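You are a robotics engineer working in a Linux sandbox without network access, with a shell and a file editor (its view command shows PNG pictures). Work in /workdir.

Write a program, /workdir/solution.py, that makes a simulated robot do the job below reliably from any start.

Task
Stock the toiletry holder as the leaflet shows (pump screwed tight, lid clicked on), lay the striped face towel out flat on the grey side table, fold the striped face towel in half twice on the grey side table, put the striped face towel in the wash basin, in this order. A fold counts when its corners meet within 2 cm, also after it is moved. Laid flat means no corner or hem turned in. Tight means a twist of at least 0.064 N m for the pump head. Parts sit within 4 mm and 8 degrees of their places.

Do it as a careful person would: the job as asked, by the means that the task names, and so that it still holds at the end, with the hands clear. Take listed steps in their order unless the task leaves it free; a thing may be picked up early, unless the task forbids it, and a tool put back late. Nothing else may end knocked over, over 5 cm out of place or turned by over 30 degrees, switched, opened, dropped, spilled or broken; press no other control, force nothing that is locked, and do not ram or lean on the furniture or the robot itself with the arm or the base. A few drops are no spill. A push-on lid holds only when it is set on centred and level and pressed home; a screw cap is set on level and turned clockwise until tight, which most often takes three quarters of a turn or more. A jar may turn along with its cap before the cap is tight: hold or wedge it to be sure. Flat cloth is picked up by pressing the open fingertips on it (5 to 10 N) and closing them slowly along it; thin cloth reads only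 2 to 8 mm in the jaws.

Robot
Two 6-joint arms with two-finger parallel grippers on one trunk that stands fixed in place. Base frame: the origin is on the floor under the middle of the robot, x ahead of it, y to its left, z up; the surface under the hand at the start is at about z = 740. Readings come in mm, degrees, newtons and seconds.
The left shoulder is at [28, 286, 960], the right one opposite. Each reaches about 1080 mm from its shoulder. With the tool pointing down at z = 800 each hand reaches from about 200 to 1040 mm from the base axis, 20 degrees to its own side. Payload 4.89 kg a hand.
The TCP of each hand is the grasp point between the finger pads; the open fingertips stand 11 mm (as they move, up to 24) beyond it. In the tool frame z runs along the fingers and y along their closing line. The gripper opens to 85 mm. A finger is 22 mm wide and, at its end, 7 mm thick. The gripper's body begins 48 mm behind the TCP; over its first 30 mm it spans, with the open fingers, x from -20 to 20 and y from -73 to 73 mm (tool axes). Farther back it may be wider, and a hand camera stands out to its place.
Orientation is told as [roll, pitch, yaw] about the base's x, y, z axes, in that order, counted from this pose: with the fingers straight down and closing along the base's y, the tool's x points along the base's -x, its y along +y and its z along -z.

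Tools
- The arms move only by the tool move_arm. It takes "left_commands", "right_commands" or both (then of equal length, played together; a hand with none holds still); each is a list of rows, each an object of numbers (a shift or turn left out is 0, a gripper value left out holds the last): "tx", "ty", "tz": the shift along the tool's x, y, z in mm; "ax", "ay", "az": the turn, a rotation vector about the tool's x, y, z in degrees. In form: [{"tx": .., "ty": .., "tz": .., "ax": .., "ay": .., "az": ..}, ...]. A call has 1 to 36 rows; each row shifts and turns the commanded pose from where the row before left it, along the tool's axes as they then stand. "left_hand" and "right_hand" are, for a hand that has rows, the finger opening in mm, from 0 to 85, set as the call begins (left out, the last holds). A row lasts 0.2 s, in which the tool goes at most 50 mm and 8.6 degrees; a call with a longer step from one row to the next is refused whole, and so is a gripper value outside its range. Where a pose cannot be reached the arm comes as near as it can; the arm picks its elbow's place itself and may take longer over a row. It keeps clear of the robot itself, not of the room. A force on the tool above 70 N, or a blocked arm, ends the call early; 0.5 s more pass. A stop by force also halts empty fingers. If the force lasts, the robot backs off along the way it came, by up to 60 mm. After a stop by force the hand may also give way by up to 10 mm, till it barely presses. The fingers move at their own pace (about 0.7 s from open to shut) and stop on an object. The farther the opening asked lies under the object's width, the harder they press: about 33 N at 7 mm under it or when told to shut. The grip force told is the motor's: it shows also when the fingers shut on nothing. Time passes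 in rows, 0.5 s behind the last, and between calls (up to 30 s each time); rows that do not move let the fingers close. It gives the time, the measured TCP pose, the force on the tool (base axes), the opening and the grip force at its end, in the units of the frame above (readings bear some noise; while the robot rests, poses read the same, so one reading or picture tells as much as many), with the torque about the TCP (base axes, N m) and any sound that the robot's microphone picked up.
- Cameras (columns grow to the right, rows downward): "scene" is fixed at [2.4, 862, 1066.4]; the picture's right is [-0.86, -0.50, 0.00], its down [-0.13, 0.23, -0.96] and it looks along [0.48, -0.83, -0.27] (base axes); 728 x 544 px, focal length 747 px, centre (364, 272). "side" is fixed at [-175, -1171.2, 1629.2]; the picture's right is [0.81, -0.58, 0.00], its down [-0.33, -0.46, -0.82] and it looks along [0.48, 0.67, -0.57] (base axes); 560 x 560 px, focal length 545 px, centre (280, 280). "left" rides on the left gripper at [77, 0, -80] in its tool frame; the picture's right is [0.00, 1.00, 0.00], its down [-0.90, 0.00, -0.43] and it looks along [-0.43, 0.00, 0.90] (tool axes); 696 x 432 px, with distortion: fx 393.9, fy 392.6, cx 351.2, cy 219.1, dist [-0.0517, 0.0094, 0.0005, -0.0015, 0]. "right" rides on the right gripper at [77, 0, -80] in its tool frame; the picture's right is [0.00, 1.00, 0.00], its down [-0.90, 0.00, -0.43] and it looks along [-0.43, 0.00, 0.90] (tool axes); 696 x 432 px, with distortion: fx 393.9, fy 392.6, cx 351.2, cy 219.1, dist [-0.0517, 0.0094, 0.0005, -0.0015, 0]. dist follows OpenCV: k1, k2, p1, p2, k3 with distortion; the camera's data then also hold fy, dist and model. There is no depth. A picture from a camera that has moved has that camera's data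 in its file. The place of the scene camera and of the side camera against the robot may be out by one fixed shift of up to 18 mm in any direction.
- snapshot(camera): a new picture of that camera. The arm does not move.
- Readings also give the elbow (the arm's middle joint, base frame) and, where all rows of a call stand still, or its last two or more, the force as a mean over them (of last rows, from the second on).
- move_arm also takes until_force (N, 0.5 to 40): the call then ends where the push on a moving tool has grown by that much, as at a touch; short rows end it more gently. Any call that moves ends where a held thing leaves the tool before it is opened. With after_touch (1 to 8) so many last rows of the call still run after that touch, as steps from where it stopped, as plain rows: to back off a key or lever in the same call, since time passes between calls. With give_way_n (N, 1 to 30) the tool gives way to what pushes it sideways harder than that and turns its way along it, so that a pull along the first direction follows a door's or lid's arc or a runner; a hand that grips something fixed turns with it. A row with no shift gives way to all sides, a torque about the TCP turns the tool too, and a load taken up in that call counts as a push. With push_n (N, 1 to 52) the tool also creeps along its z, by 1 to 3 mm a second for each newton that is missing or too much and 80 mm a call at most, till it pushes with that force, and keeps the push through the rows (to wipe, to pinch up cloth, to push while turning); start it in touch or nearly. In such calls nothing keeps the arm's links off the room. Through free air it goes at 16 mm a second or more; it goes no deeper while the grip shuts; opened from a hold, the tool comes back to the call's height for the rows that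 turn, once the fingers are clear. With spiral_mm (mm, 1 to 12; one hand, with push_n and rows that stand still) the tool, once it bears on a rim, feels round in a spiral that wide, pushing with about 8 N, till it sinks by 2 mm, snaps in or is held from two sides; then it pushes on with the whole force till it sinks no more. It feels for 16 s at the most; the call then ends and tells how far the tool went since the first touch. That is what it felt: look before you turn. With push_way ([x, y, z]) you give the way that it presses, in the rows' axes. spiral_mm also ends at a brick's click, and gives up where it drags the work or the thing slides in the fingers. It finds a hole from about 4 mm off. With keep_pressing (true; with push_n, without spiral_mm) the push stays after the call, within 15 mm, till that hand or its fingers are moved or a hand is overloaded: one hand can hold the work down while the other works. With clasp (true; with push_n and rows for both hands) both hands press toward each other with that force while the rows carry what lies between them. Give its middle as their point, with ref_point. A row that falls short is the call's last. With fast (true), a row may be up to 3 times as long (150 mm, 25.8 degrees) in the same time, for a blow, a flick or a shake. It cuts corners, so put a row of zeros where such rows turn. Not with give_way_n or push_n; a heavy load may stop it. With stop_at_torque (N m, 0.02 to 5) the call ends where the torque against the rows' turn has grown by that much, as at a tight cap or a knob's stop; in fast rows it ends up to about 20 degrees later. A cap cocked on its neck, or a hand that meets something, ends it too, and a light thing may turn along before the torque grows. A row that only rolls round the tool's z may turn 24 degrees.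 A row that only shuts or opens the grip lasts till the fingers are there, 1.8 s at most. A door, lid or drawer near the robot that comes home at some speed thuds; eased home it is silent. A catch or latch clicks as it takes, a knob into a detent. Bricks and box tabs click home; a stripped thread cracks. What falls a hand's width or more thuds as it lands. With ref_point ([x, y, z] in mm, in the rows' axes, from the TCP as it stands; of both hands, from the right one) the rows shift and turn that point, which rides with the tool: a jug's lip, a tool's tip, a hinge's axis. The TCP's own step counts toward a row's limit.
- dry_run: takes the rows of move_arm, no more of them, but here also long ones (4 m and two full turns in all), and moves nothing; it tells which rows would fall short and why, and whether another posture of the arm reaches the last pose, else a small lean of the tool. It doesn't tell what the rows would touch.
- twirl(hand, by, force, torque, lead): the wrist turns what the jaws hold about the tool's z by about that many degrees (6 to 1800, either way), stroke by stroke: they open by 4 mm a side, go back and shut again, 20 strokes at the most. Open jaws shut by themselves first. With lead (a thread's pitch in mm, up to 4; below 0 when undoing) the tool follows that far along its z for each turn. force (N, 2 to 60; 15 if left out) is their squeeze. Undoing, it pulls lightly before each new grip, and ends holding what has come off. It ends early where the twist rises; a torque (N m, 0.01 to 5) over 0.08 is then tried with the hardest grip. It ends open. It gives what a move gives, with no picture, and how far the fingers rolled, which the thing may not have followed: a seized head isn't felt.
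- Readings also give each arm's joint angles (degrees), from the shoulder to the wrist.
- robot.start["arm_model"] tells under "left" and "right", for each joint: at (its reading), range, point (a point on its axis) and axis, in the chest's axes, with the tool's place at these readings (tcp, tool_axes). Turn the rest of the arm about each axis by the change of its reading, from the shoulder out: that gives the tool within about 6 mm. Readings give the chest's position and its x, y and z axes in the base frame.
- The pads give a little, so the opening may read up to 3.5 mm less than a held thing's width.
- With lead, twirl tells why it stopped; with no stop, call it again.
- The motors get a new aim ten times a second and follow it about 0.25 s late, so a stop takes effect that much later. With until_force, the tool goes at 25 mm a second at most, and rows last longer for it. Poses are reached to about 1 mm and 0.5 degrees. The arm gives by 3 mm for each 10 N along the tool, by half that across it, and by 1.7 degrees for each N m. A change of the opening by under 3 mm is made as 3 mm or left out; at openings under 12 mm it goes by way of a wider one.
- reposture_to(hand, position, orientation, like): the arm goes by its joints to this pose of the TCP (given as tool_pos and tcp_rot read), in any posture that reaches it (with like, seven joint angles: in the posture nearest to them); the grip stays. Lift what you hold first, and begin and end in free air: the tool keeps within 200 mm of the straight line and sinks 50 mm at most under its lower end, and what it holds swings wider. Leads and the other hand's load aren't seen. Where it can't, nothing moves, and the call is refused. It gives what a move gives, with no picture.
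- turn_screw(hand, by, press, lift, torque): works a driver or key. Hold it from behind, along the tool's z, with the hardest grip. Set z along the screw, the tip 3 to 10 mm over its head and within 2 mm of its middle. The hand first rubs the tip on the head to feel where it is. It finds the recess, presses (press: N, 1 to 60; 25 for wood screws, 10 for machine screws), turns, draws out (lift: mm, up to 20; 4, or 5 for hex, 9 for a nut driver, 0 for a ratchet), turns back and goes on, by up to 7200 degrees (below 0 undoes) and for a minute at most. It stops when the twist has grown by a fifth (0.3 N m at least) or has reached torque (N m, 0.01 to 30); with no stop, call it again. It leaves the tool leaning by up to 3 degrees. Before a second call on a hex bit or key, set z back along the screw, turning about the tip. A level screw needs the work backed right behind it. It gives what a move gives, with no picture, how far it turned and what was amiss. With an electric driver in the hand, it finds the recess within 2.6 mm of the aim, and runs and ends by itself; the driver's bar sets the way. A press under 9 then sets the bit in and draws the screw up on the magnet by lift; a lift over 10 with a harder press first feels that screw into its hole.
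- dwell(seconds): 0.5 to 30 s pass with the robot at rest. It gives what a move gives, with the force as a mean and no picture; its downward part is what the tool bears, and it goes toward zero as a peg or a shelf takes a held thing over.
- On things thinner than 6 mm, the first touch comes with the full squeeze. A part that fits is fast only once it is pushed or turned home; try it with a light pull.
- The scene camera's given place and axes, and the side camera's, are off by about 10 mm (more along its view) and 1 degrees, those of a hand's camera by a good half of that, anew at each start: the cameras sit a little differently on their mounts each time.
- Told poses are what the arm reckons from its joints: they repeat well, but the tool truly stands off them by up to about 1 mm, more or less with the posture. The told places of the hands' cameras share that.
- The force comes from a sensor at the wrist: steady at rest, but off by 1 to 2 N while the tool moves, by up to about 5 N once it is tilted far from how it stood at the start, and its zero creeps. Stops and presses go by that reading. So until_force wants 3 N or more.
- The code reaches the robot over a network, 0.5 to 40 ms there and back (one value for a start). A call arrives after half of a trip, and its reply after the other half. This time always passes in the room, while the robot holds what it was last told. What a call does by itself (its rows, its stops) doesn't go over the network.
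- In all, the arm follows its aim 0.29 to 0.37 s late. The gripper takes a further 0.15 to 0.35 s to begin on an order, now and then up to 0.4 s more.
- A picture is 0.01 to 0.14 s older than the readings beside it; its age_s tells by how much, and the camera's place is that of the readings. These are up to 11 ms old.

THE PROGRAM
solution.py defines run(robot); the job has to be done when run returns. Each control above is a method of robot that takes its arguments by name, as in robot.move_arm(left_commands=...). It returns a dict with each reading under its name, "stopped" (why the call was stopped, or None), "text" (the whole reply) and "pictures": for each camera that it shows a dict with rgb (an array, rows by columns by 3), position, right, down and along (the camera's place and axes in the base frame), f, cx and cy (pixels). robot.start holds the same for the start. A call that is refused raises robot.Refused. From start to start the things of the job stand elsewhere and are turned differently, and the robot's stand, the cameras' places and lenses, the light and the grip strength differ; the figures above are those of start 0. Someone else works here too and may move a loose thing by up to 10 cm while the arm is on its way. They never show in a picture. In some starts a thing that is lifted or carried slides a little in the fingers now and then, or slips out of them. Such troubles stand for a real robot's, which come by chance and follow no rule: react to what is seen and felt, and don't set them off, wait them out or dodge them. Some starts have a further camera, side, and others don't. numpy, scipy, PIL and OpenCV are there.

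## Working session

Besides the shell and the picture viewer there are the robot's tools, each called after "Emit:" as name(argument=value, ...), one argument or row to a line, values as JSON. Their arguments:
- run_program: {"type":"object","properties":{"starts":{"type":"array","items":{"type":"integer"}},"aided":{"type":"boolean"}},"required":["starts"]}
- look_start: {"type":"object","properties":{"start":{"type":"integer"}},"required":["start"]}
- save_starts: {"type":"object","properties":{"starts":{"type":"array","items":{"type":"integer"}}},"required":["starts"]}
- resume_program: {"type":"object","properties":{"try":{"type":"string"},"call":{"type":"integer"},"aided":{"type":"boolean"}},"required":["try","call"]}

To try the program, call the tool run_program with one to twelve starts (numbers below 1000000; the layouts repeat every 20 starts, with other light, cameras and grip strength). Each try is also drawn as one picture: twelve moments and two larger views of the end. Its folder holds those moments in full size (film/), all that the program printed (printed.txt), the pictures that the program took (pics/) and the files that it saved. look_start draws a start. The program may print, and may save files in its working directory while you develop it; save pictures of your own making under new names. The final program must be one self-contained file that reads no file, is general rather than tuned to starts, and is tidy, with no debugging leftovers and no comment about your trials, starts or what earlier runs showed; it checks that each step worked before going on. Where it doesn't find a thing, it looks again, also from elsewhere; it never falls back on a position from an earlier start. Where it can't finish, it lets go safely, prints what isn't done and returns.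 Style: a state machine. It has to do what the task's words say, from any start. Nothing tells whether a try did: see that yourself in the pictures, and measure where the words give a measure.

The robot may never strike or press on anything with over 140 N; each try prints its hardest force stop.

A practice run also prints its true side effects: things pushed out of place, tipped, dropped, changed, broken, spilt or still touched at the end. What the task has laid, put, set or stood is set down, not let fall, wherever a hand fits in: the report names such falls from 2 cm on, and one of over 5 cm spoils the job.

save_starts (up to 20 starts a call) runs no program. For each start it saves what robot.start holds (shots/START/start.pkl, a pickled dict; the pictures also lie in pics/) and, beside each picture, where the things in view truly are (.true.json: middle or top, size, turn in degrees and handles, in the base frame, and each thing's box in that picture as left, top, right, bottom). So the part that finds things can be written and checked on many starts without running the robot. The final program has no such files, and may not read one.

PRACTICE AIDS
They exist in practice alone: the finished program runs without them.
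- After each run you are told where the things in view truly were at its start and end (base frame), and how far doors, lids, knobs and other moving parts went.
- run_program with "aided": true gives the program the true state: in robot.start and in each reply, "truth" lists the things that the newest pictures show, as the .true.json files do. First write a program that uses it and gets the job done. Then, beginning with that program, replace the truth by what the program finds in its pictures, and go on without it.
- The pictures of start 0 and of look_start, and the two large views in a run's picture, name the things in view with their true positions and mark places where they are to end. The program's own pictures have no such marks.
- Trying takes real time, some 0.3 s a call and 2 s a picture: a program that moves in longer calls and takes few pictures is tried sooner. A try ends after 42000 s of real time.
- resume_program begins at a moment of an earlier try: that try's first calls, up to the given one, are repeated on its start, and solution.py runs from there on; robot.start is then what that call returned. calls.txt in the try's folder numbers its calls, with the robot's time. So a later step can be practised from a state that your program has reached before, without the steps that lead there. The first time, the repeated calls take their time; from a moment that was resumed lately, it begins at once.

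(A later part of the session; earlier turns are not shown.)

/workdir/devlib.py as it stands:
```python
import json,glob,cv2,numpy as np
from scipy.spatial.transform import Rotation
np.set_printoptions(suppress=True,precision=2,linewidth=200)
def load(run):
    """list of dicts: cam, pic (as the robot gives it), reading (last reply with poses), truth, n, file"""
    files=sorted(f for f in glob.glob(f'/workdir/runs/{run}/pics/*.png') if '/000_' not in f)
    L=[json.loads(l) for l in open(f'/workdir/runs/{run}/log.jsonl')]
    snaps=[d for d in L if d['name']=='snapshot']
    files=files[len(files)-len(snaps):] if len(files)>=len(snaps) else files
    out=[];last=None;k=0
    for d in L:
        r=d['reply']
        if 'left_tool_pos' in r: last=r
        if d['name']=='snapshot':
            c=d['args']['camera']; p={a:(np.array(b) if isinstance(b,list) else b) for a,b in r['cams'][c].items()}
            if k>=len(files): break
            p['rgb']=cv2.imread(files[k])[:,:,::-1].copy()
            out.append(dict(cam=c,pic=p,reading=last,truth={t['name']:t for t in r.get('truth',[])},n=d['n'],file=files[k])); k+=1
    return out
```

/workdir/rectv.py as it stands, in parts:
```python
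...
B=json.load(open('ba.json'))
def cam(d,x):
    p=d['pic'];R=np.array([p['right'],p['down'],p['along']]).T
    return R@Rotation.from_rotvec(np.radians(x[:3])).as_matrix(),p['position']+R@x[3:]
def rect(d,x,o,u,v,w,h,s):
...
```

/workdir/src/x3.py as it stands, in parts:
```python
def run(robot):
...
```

View /workdir/v/a.png

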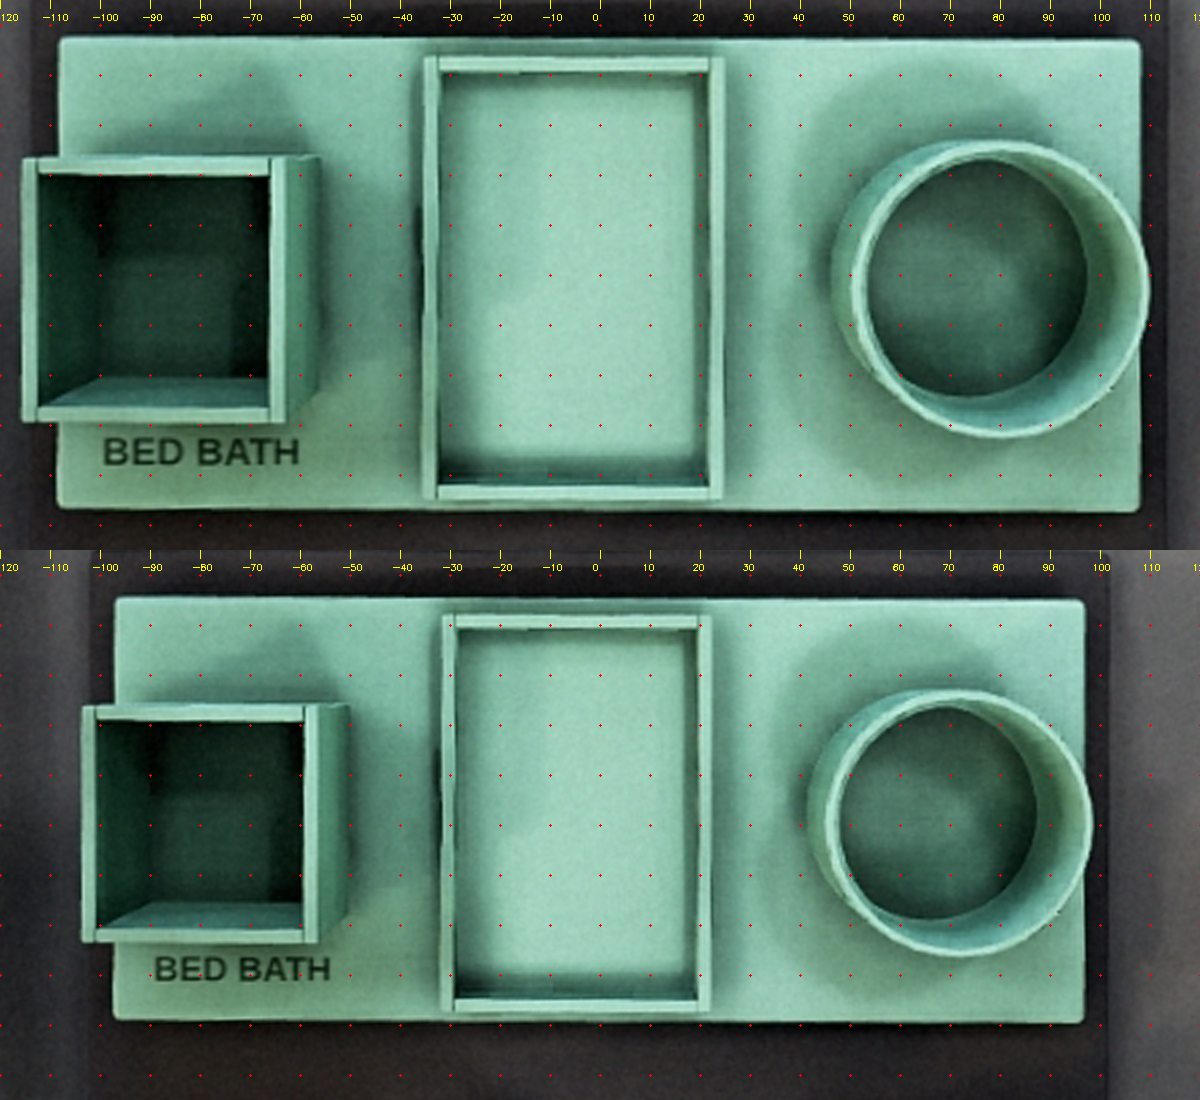

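View /workdir/v/b.png

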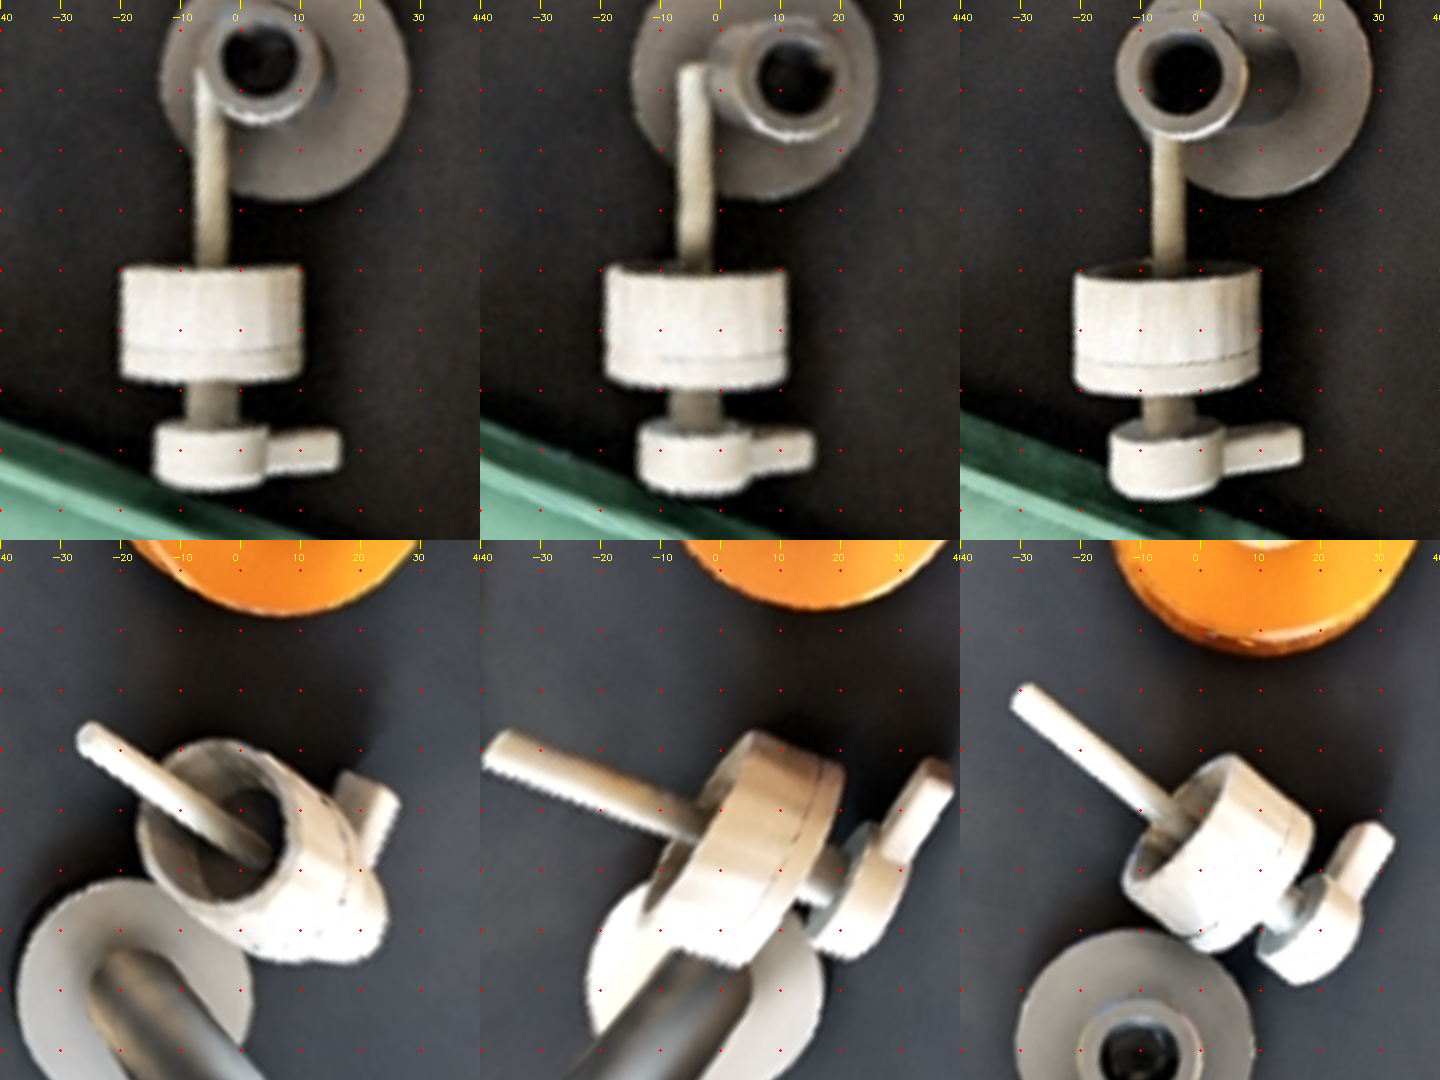

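```bash
cd /workdir; cat ba.py; python3 -c "
from devlib import *
D=load('007_start10')
for k,t in D[1]['truth'].items(): print(t)
print(len(D)); print(D[1]['pic'].keys())
"; cat src/x3.py; cat mont.py truth.py
```

```text
import sys
from devlib import *
from scipy.optimize import least_squares
def ba(run):
    D=[d for d in load(run) if d['cam']=='left']
    sift=cv2.SIFT_create(1500,contrastThreshold=0.02);F=[]
    for d in D:
        p=d['pic'];g=cv2.cvtColor(p['rgb'],cv2.COLOR_RGB2GRAY);m=np.full(g.shape,255,np.uint8);m[260:,:260]=0;m[260:,440:]=0
        k,de=sift.detectAndCompute(g,m)
        K=np.array([[p['f'],0,p['cx']],[0,p['fy'],p['cy']],[0,0,1]])
        u=cv2.undistortPoints(np.array([x.pt for x in k])[:,None]-0.25,K,p['dist'])[:,0]
        F.append((np.c_[u,np.ones(len(u))],de,np.array([p['right'],p['down'],p['along']]).T,p['position']))
    M=[]
    for i in range(len(F)):
        for j in range(i):
            for a,b in cv2.BFMatcher().knnMatch(F[i][1],F[j][1],k=2):
                if a.distance<0.7*b.distance: M.append((i,j,*F[i][0][a.queryIdx],*F[j][0][a.trainIdx]))
    M=np.array(M);I=M[:,0].astype(int);J=M[:,1].astype(int)
    Rs=np.array([f[2] for f in F]);Ps=np.array([f[3] for f in F])
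    def res(x):
        dR=Rotation.from_rotvec(np.radians(x[:3])).as_matrix();R=Rs@dR;P=Ps+Rs@x[3:]
        a=np.einsum('nij,nj->ni',R[I],M[:,2:5]);b=np.einsum('nij,nj->ni',R[J],M[:,5:8]);t=P[J]-P[I]
        return 394*np.sum(np.cross(a,b)*t,1)/np.sqrt(np.sum(np.cross(a,t)**2,1)+np.sum(np.cross(b,t)**2,1))
    x=np.zeros(6)
    for s in (8,3,1,.5): x=least_squares(res,x,loss='cauchy',f_scale=s).x
    r=res(x);print(run,x,len(r),(abs(r)<1).sum(),np.median(abs(r)))
    return x
if __name__=='__main__':
    out={}
    for s in (0,3,4,6,7,8,9,10,13,14,18,19): out[s]=ba(f'007_start{s}').tolist()
    json.dump(out,open('ba.json','w'))
{'name': 'toiletry holder', 'centre': [621.0, 374.0, 763.0], 'size': [220.0, 96.0, 35.0], 'yaw': -91.0, 'tilt': 0, 'foot_top_z': [746.0, 781.0]}
{'name': 'body wash bottle', 'centre': [503.0, 456.0, 787.0], 'size': [40.0, 40.0, 83.0], 'yaw': -91.0, 'tilt': 0, 'foot_top_z': [746.0, 829.0]}
{'name': 'soap dish', 'centre': [500.0, 296.0, 755.0], 'size': [52.0, 80.0, 18.0], 'yaw': -91.0, 'tilt': 0, 'foot_top_z': [746.0, 764.0]}
{'name': 'guest soap', 'centre': [379.0, 482.0, 757.0], 'size': [42.0, 68.0, 22.0], 'yaw': -31.0, 'tilt': 0, 'foot_top_z': [746.0, 768.0]}
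{'name': 'sipping beaker', 'centre': [398.0, 293.0, 781.0], 'size': [47.0, 47.0, 70.0], 'yaw': -91.0, 'tilt': 0, 'foot_top_z': [746.0, 816.0]}
{'name': 'pump head', 'centre': [496.0, 382.0, 785.0], 'size': [29.0, 36.0, 69.0], 'yaw': -91.0, 'tilt': 3, 'foot_top_z': [750.0, 821.0]}
{'name': 'spout lid', 'centre': [401.0, 377.0, 761.0], 'size': [55.0, 55.0, 30.0], 'yaw': -91.0, 'tilt': 0, 'foot_top_z': [746.0, 776.0]}
{'name': 'striped face towel', 'centre': [572.0, 49.0, 765.0], 'corners': [[505.0, -29.0, 752.0], [601.0, -61.0, 743.0], [649.0, 150.0, 743.0], [505.0, 197.0, 746.0]], 'top_z': 808.0, 'own_corners': [[649.0, 150.0, 743.0], [577.0, 1.0, 742.0], [601.0, -61.0, 743.0], [505.0, 197.0, 746.0]], 'lies_open': 0.28}
{'name': 'grey side table', 'top': [660.0, 30.0, 740.0], 'size': [990.0, 690.0], 'yaw': -90.0}
{'name': 'basin', 'top': [553.0, -306.0, 744.0], 'size': [204.0, 314.0], 'yaw': -95.0}
{'name': 'pump stand', 'centre': [501.0, 382.0, 771.0], 'size': [42.0, 41.0, 50.0], 'yaw': -91.0, 'tilt': 0, 'foot_top_z': [746.0, 796.0]}
{'name': 'toiletry board', 'centre': [521.0, 376.0, 743.0], 'size': [240.0, 320.0, 6.0], 'yaw': -91.0, 'tilt': 0, 'foot_top_z': [740.0, 746.0]}
{'name': 'green school t-shirt', 'centre': [828.0, 394.0, 772.0], 'corners': [[727.0, 445.0, 744.0], [875.0, 277.0, 748.0], [927.0, 350.0, 742.0], [757.0, 494.0, 743.0]], 'top_z': 851.0, 'own_corners': [[749.0, 390.0, 741.0], [821.0, 398.0, 741.0], [877.0, 296.0, 741.0], [773.0, 471.0, 741.0]], 'lies_open': 0.2, 'neck': [912.0, 371.0, 745.0]}
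{'name': 'wash basin', 'centre': [553.0, -306.0, 765.0], 'size': [210.0, 320.0, 50.0], 'yaw': -95.0, 'tilt': 0, 'foot_top_z': [740.0, 790.0]}
25
dict_keys(['position', 'right', 'down', 'along', 'f', 'cx', 'cy', 'fy', 'dist', 'model', 'age_s', 'rgb'])
def run(robot):
    robot=Rec(robot); b=Bot(robot); T=tru(robot.start)
    def look(target,dist,yaw,pitch,h='left',up=0.15):
        R=rz(yaw)@ry(pitch)@DOWN
        al=R@(A(-0.4286,0,0.9035)+up*A(0.9035,0,0.4286)); al/=np.linalg.norm(al)
        p=np.array(target)-dist*al-R@np.array([77,0,-80])
        b.go(h,p,R,step=140,turn=24,fast=True)
        if b.last['stopped']: print(b.last['stopped'])
        b.still(h)
        return b.snap(h)
    b.go('right',[450,-480,1100],DOWN)
    r=look([470,300,750],520,0,25); T.update(tru(r))
    c=np.array(T['toiletry board']['centre'])+[-10,0,10]
    look(c,350,-90,10);look(c,350,0,-10);look(c,350,0,45);look(c,350,90,10)
    for n,yaw in (('toiletry holder',0),('body wash bottle',30),('pump head',-40),('soap dish',0),('guest soap',20),('sipping beaker',-20),('spout lid',0)):
        look(np.array(T[n]['centre']),230,yaw,0)
    if round(robot.start['left_tool_pos'][1])==474 or round(robot.start['left_tool_pos'][1])==169:
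        for n,yaw,pitch in (('toiletry holder',60,-15),('toiletry holder',-60,-15),('toiletry holder',0,25),('pump head',60,-20),('pump head',-30,-25),('pump head',0,25),('spout lid',60,-25),('spout lid',0,-25),('soap dish',70,-20),('body wash bottle',40,-20)):
            look(np.array(T[n]['centre']),240,yaw,pitch)
    t=np.array(T['striped face towel']['centre'])
    look(t,480,0,25);look(t+[0,-150,0],520,-50,5);look(t,330,0,15)
import sys,cv2,numpy as np
# mont.py out cols scale files...
out,cols,sc=sys.argv[1],int(sys.argv[2]),float(sys.argv[3])
ims=[]
for f in sys.argv[4:]:
    i=cv2.imread(f); i=cv2.resize(i,None,fx=sc,fy=sc,interpolation=cv2.INTER_AREA if sc<1 else cv2.INTER_CUBIC)
    cv2.putText(i,'/'.join(f.split('/')[-3:]).replace('/pics','')[:-4],(3,12),0,0.4,(255,255,0),1)
    ims.append(i)
H=max(i.shape[0] for i in ims);W=max(i.shape[1] for i in ims)
rows=(len(ims)+cols-1)//cols
M=np.zeros((rows*H,cols*W,3),np.uint8)
for k,i in enumerate(ims): M[k//cols*H:k//cols*H+i.shape[0],k%cols*W:k%cols*W+i.shape[1]]=i
cv2.imwrite(out,M)
import json,glob
def truth(i):
    d={}
    for f in sorted(glob.glob(f'/workdir/shots/{i}/pics/000_*.true.json')):
        for t in json.load(open(f))['things']:
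            d.setdefault(t['name'],t)
    return d
```

```bash
cd /workdir; python3 -c "
from devlib import *
D=load('007_start10')
import subprocess
subprocess.run(['python3','mont.py','v/a.png','3','0.8']+[D[k]['file'] for k in (0,1,2,3,4,12,13,15,16,17,18,19)])
"
```

```text
(no output)
```

View /workdir/v/a.png

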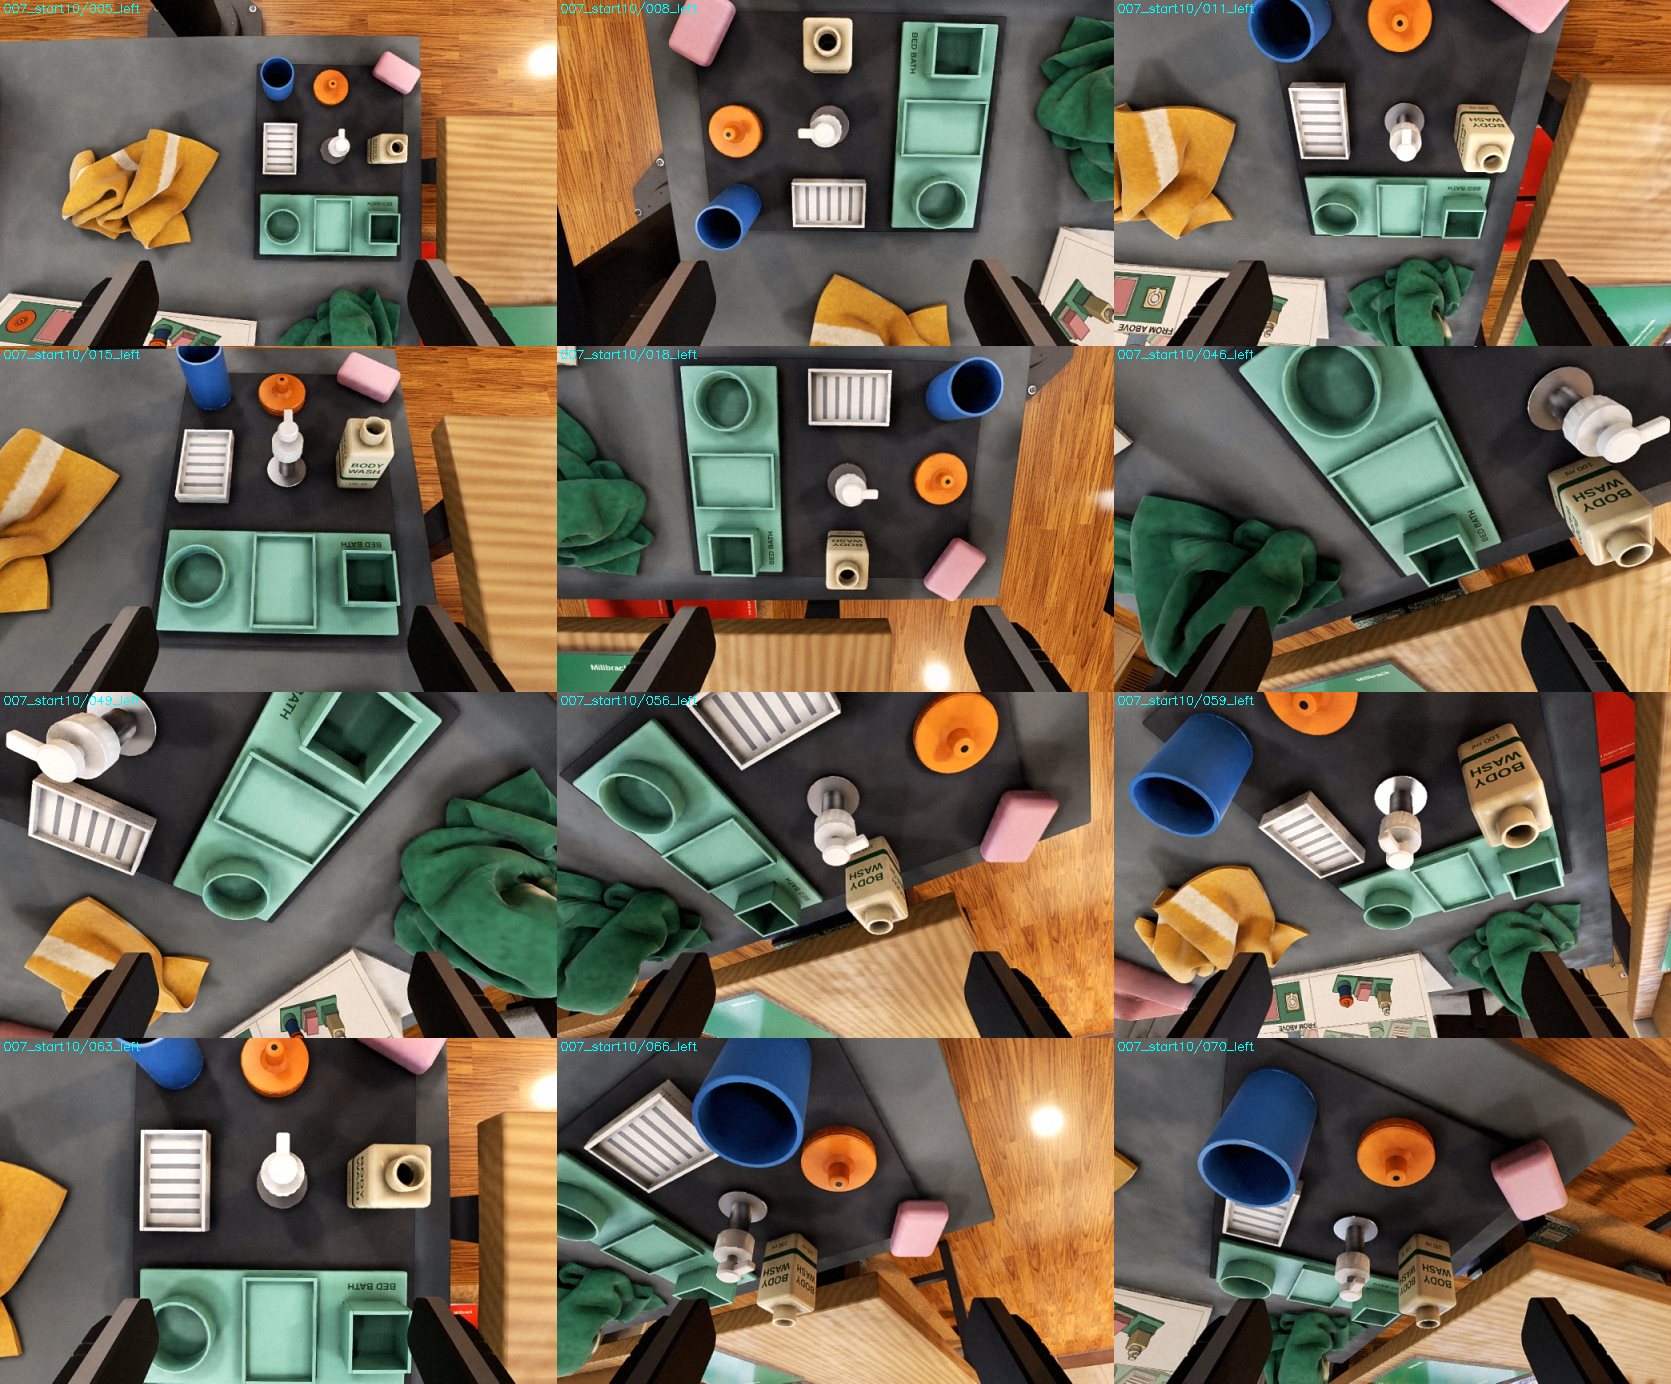

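```bash
cd /workdir; python3 -c "
from devlib import *
import subprocess
subprocess.run(['python3','mont.py','v/a.png','3','0.85']+[load(f'007_start{s}')[1]['file'] for s in (0,3,4,6,7,8,9,13,14,18,19)])
"
```

```text
(no output)
```

View /workdir/v/a.png

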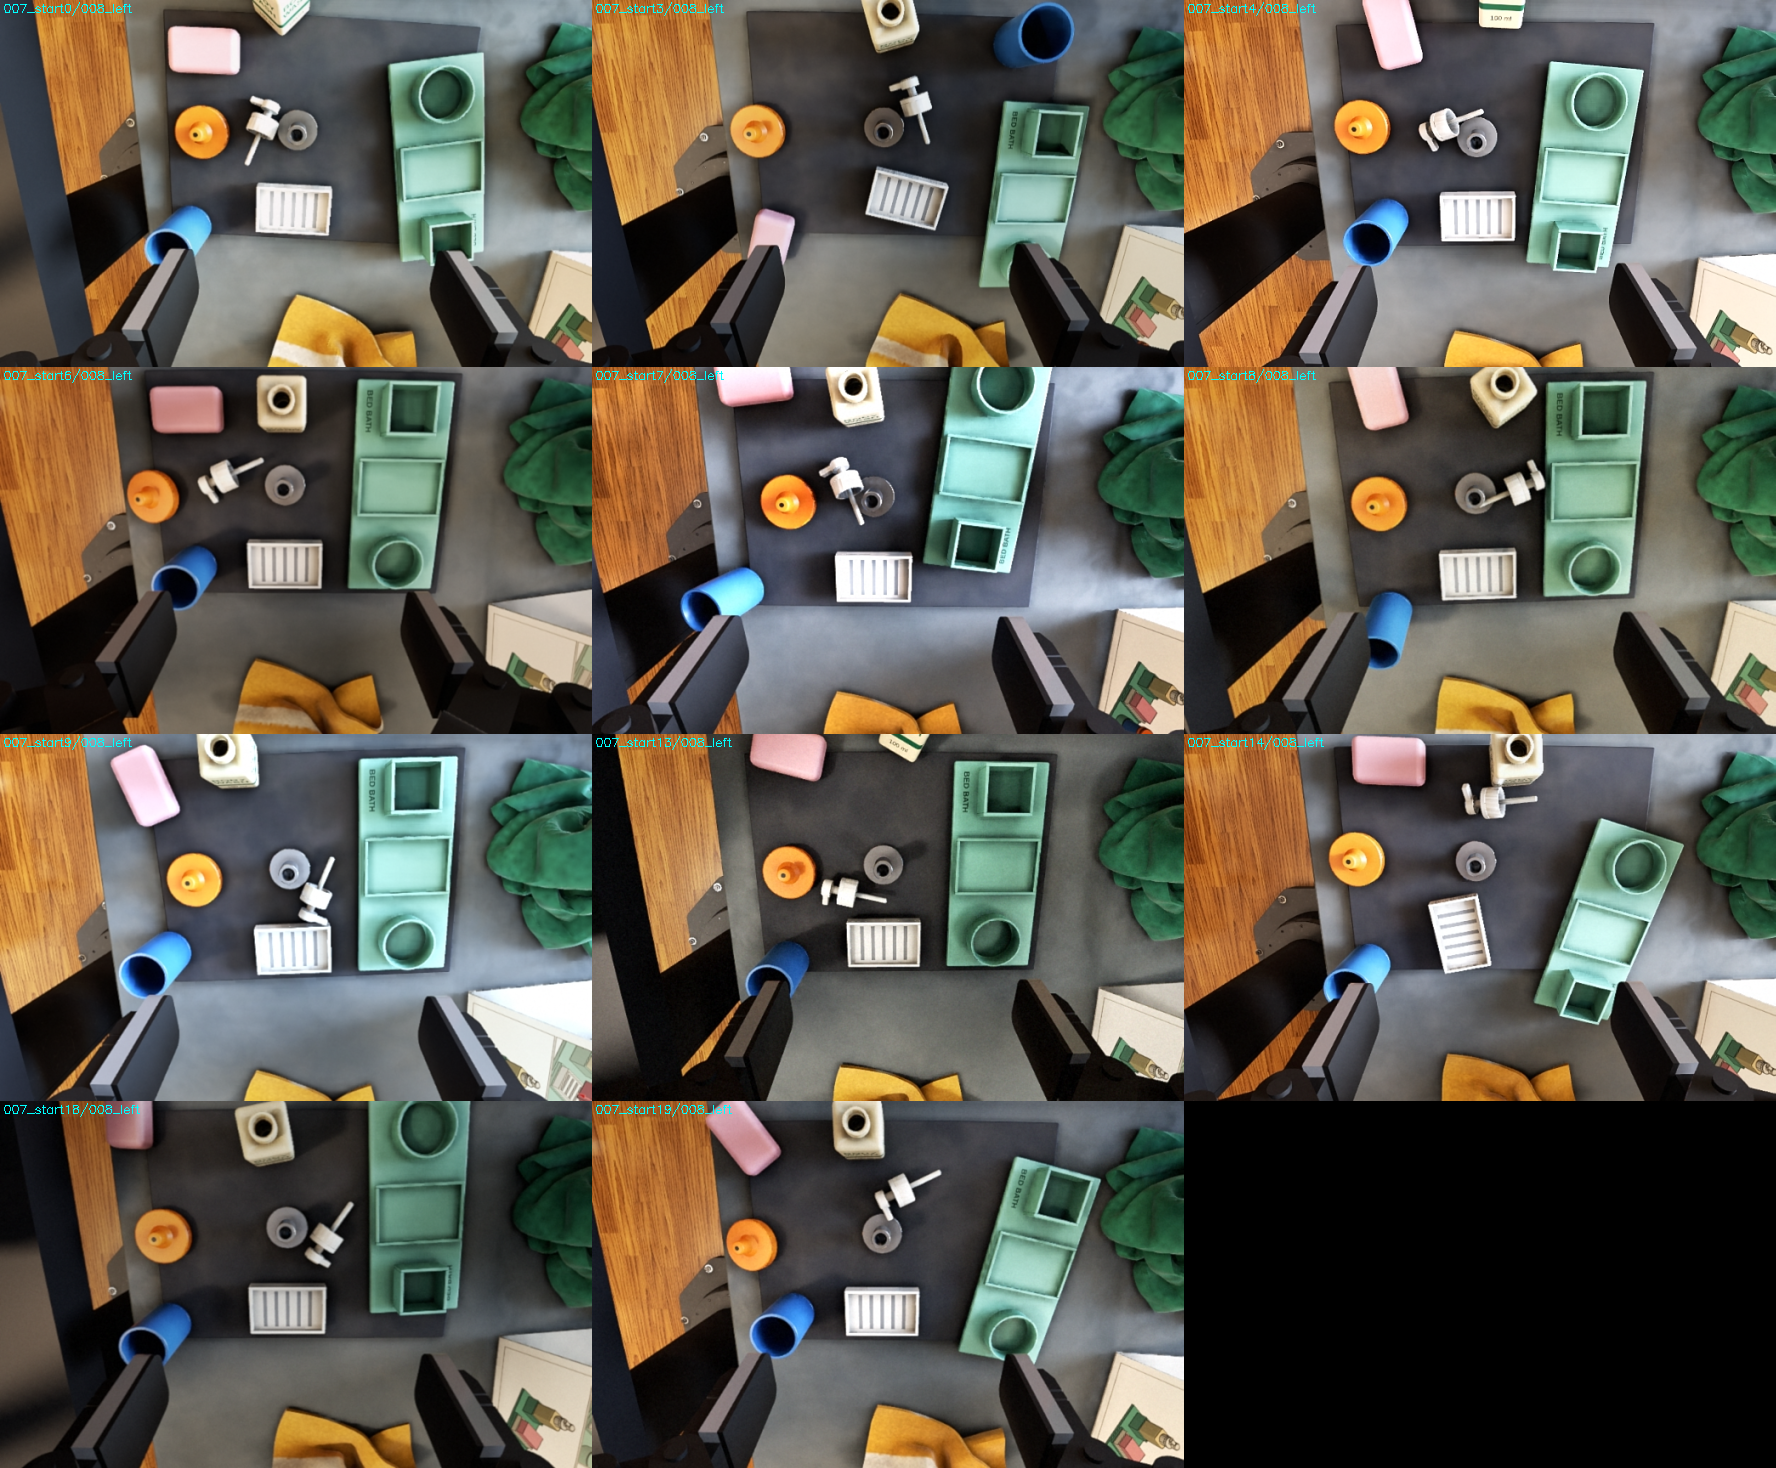

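```bash
cd /workdir; cat > t1.py <<'E'
from rectv import *
D=load('007_start10');T=D[1]['truth'];x=B['10']
def side(d,name,w=80,h=100,s=4):
    c=np.array(T[name]['centre']);R,P=cam(d,np.array(x));v=c-P;v[2]=0;v/=np.linalg.norm(v);u=np.array([v[1],-v[0],0])
    return rect(d,x,[c[0],c[1],786],u,np.array([0,0,-1.]),w,h,s)
r1=[side(D[18],'spout lid'),side(D[19],'spout lid'),side(D[19],'sipping beaker'),side(D[21],'body wash bottle')]
r2=[side(D[15],'pump head'),side(D[16],'pump head'),side(D[20],'soap dish'),side(D[18],'guest soap')]
cv2.imwrite('v/a.png',np.vstack([np.hstack(r1),np.hstack(r2)]))
E
python3 t1.py; ls shots/0/pics start0/pics; python3 -c "
import pickle
s=pickle.load(open('/workdir/shots/0/start.pkl','rb'));print(s['arm_model']['left']); print(s.keys())"; ls runs/006_start2 runs/006_start2/film
```

```text
shots/0/pics:
000_left.json
000_left.png
000_left.true.json
000_right.json
000_right.png
000_right.true.json
000_scene.json
000_scene.png
000_scene.true.json
000_side.json
000_side.png
000_side.true.json

start0/pics:
000_left.json
000_left.png
000_right.json
000_right.png
000_scene.json
000_scene.png
000_side.json
000_side.png
{'at': [13.41, 4.94, 0.0, 97.07, 102.04, 89.96, 13.36], 'range': [[-170.0, 170.0], [-95.0, 112.0], [0.0, 0.0], [2.0, 164.0], [-66.0, 273.0], [-170.0, 170.0], [-175.0, 175.0]], 'point': [[60.0, 420.0, 0.0], [28.0, 285.8, 0.0], [28.0, 285.8, 0.0], [94.0, 404.7, 423.4], [467.0, 315.8, 341.8], [437.5, 192.2, 341.8], [534.8, 169.0, 241.9]], 'axis': [[0.0, 0.0, -1.0], [0.2319, 0.9727, 0.0], [0.0, 0.0, 0.0], [0.2319, 0.9727, 0.0], [-0.2319, -0.9727, 0.0], [0.9727, -0.2319, 0.0004], [-0.0003, 0.0008, 1.0]], 'slides': [False, False, False, False, False, False, False], 'tcp': [534.9, 168.9, 99.8], 'tool_axes': [[-1.0, 0.0009, -0.0003], [0.0009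, 1.0, -0.0008], [0.0003, -0.0008, -1.0]]}
dict_keys(['stopped', 'text', 'time', 'left_tool_pos', 'left_tcp_rot', 'left_ft_force', 'left_moment', 'left_grip_width', 'left_grip_force', 'left_joint angles', 'left_elbow', 'right_tool_pos', 'right_tcp_rot', 'right_ft_force', 'right_moment', 'right_grip_width', 'right_grip_force', 'right_joint angles', 'right_elbow', 'chest position', 'chest axes', 'pictures', 'arm_model'])
runs/006_start2:
calls.txt
film
film.png
log.jsonl
pics
printed.txt
solution.py

runs/006_start2/film:
00_0s.png
01_7s.png
02_14s.png
03_19s.png
04_24s.png
05_31s.png
06_43s.png
07_49s.png
08_49s.png
09_55s.png
10_55s.png
11_55s.png
```

View /workdir/v/a.png

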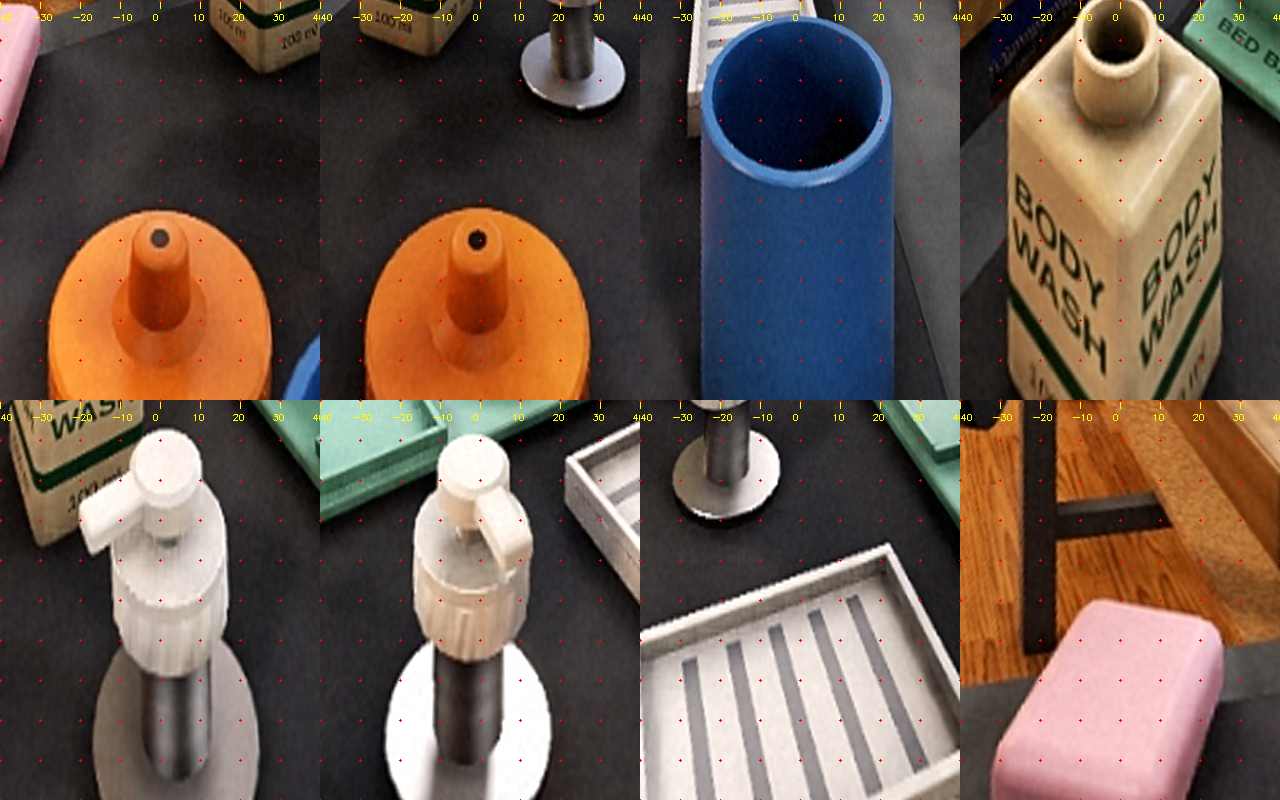

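```bash
cd /workdir; python3 mont.py v/a.png 2 1 runs/006_start2/film/04_24s.png runs/006_start4/film/06*.png runs/006_start9/film/03*.png shots/0/pics/000_side.png
```

```text
(no output)
```

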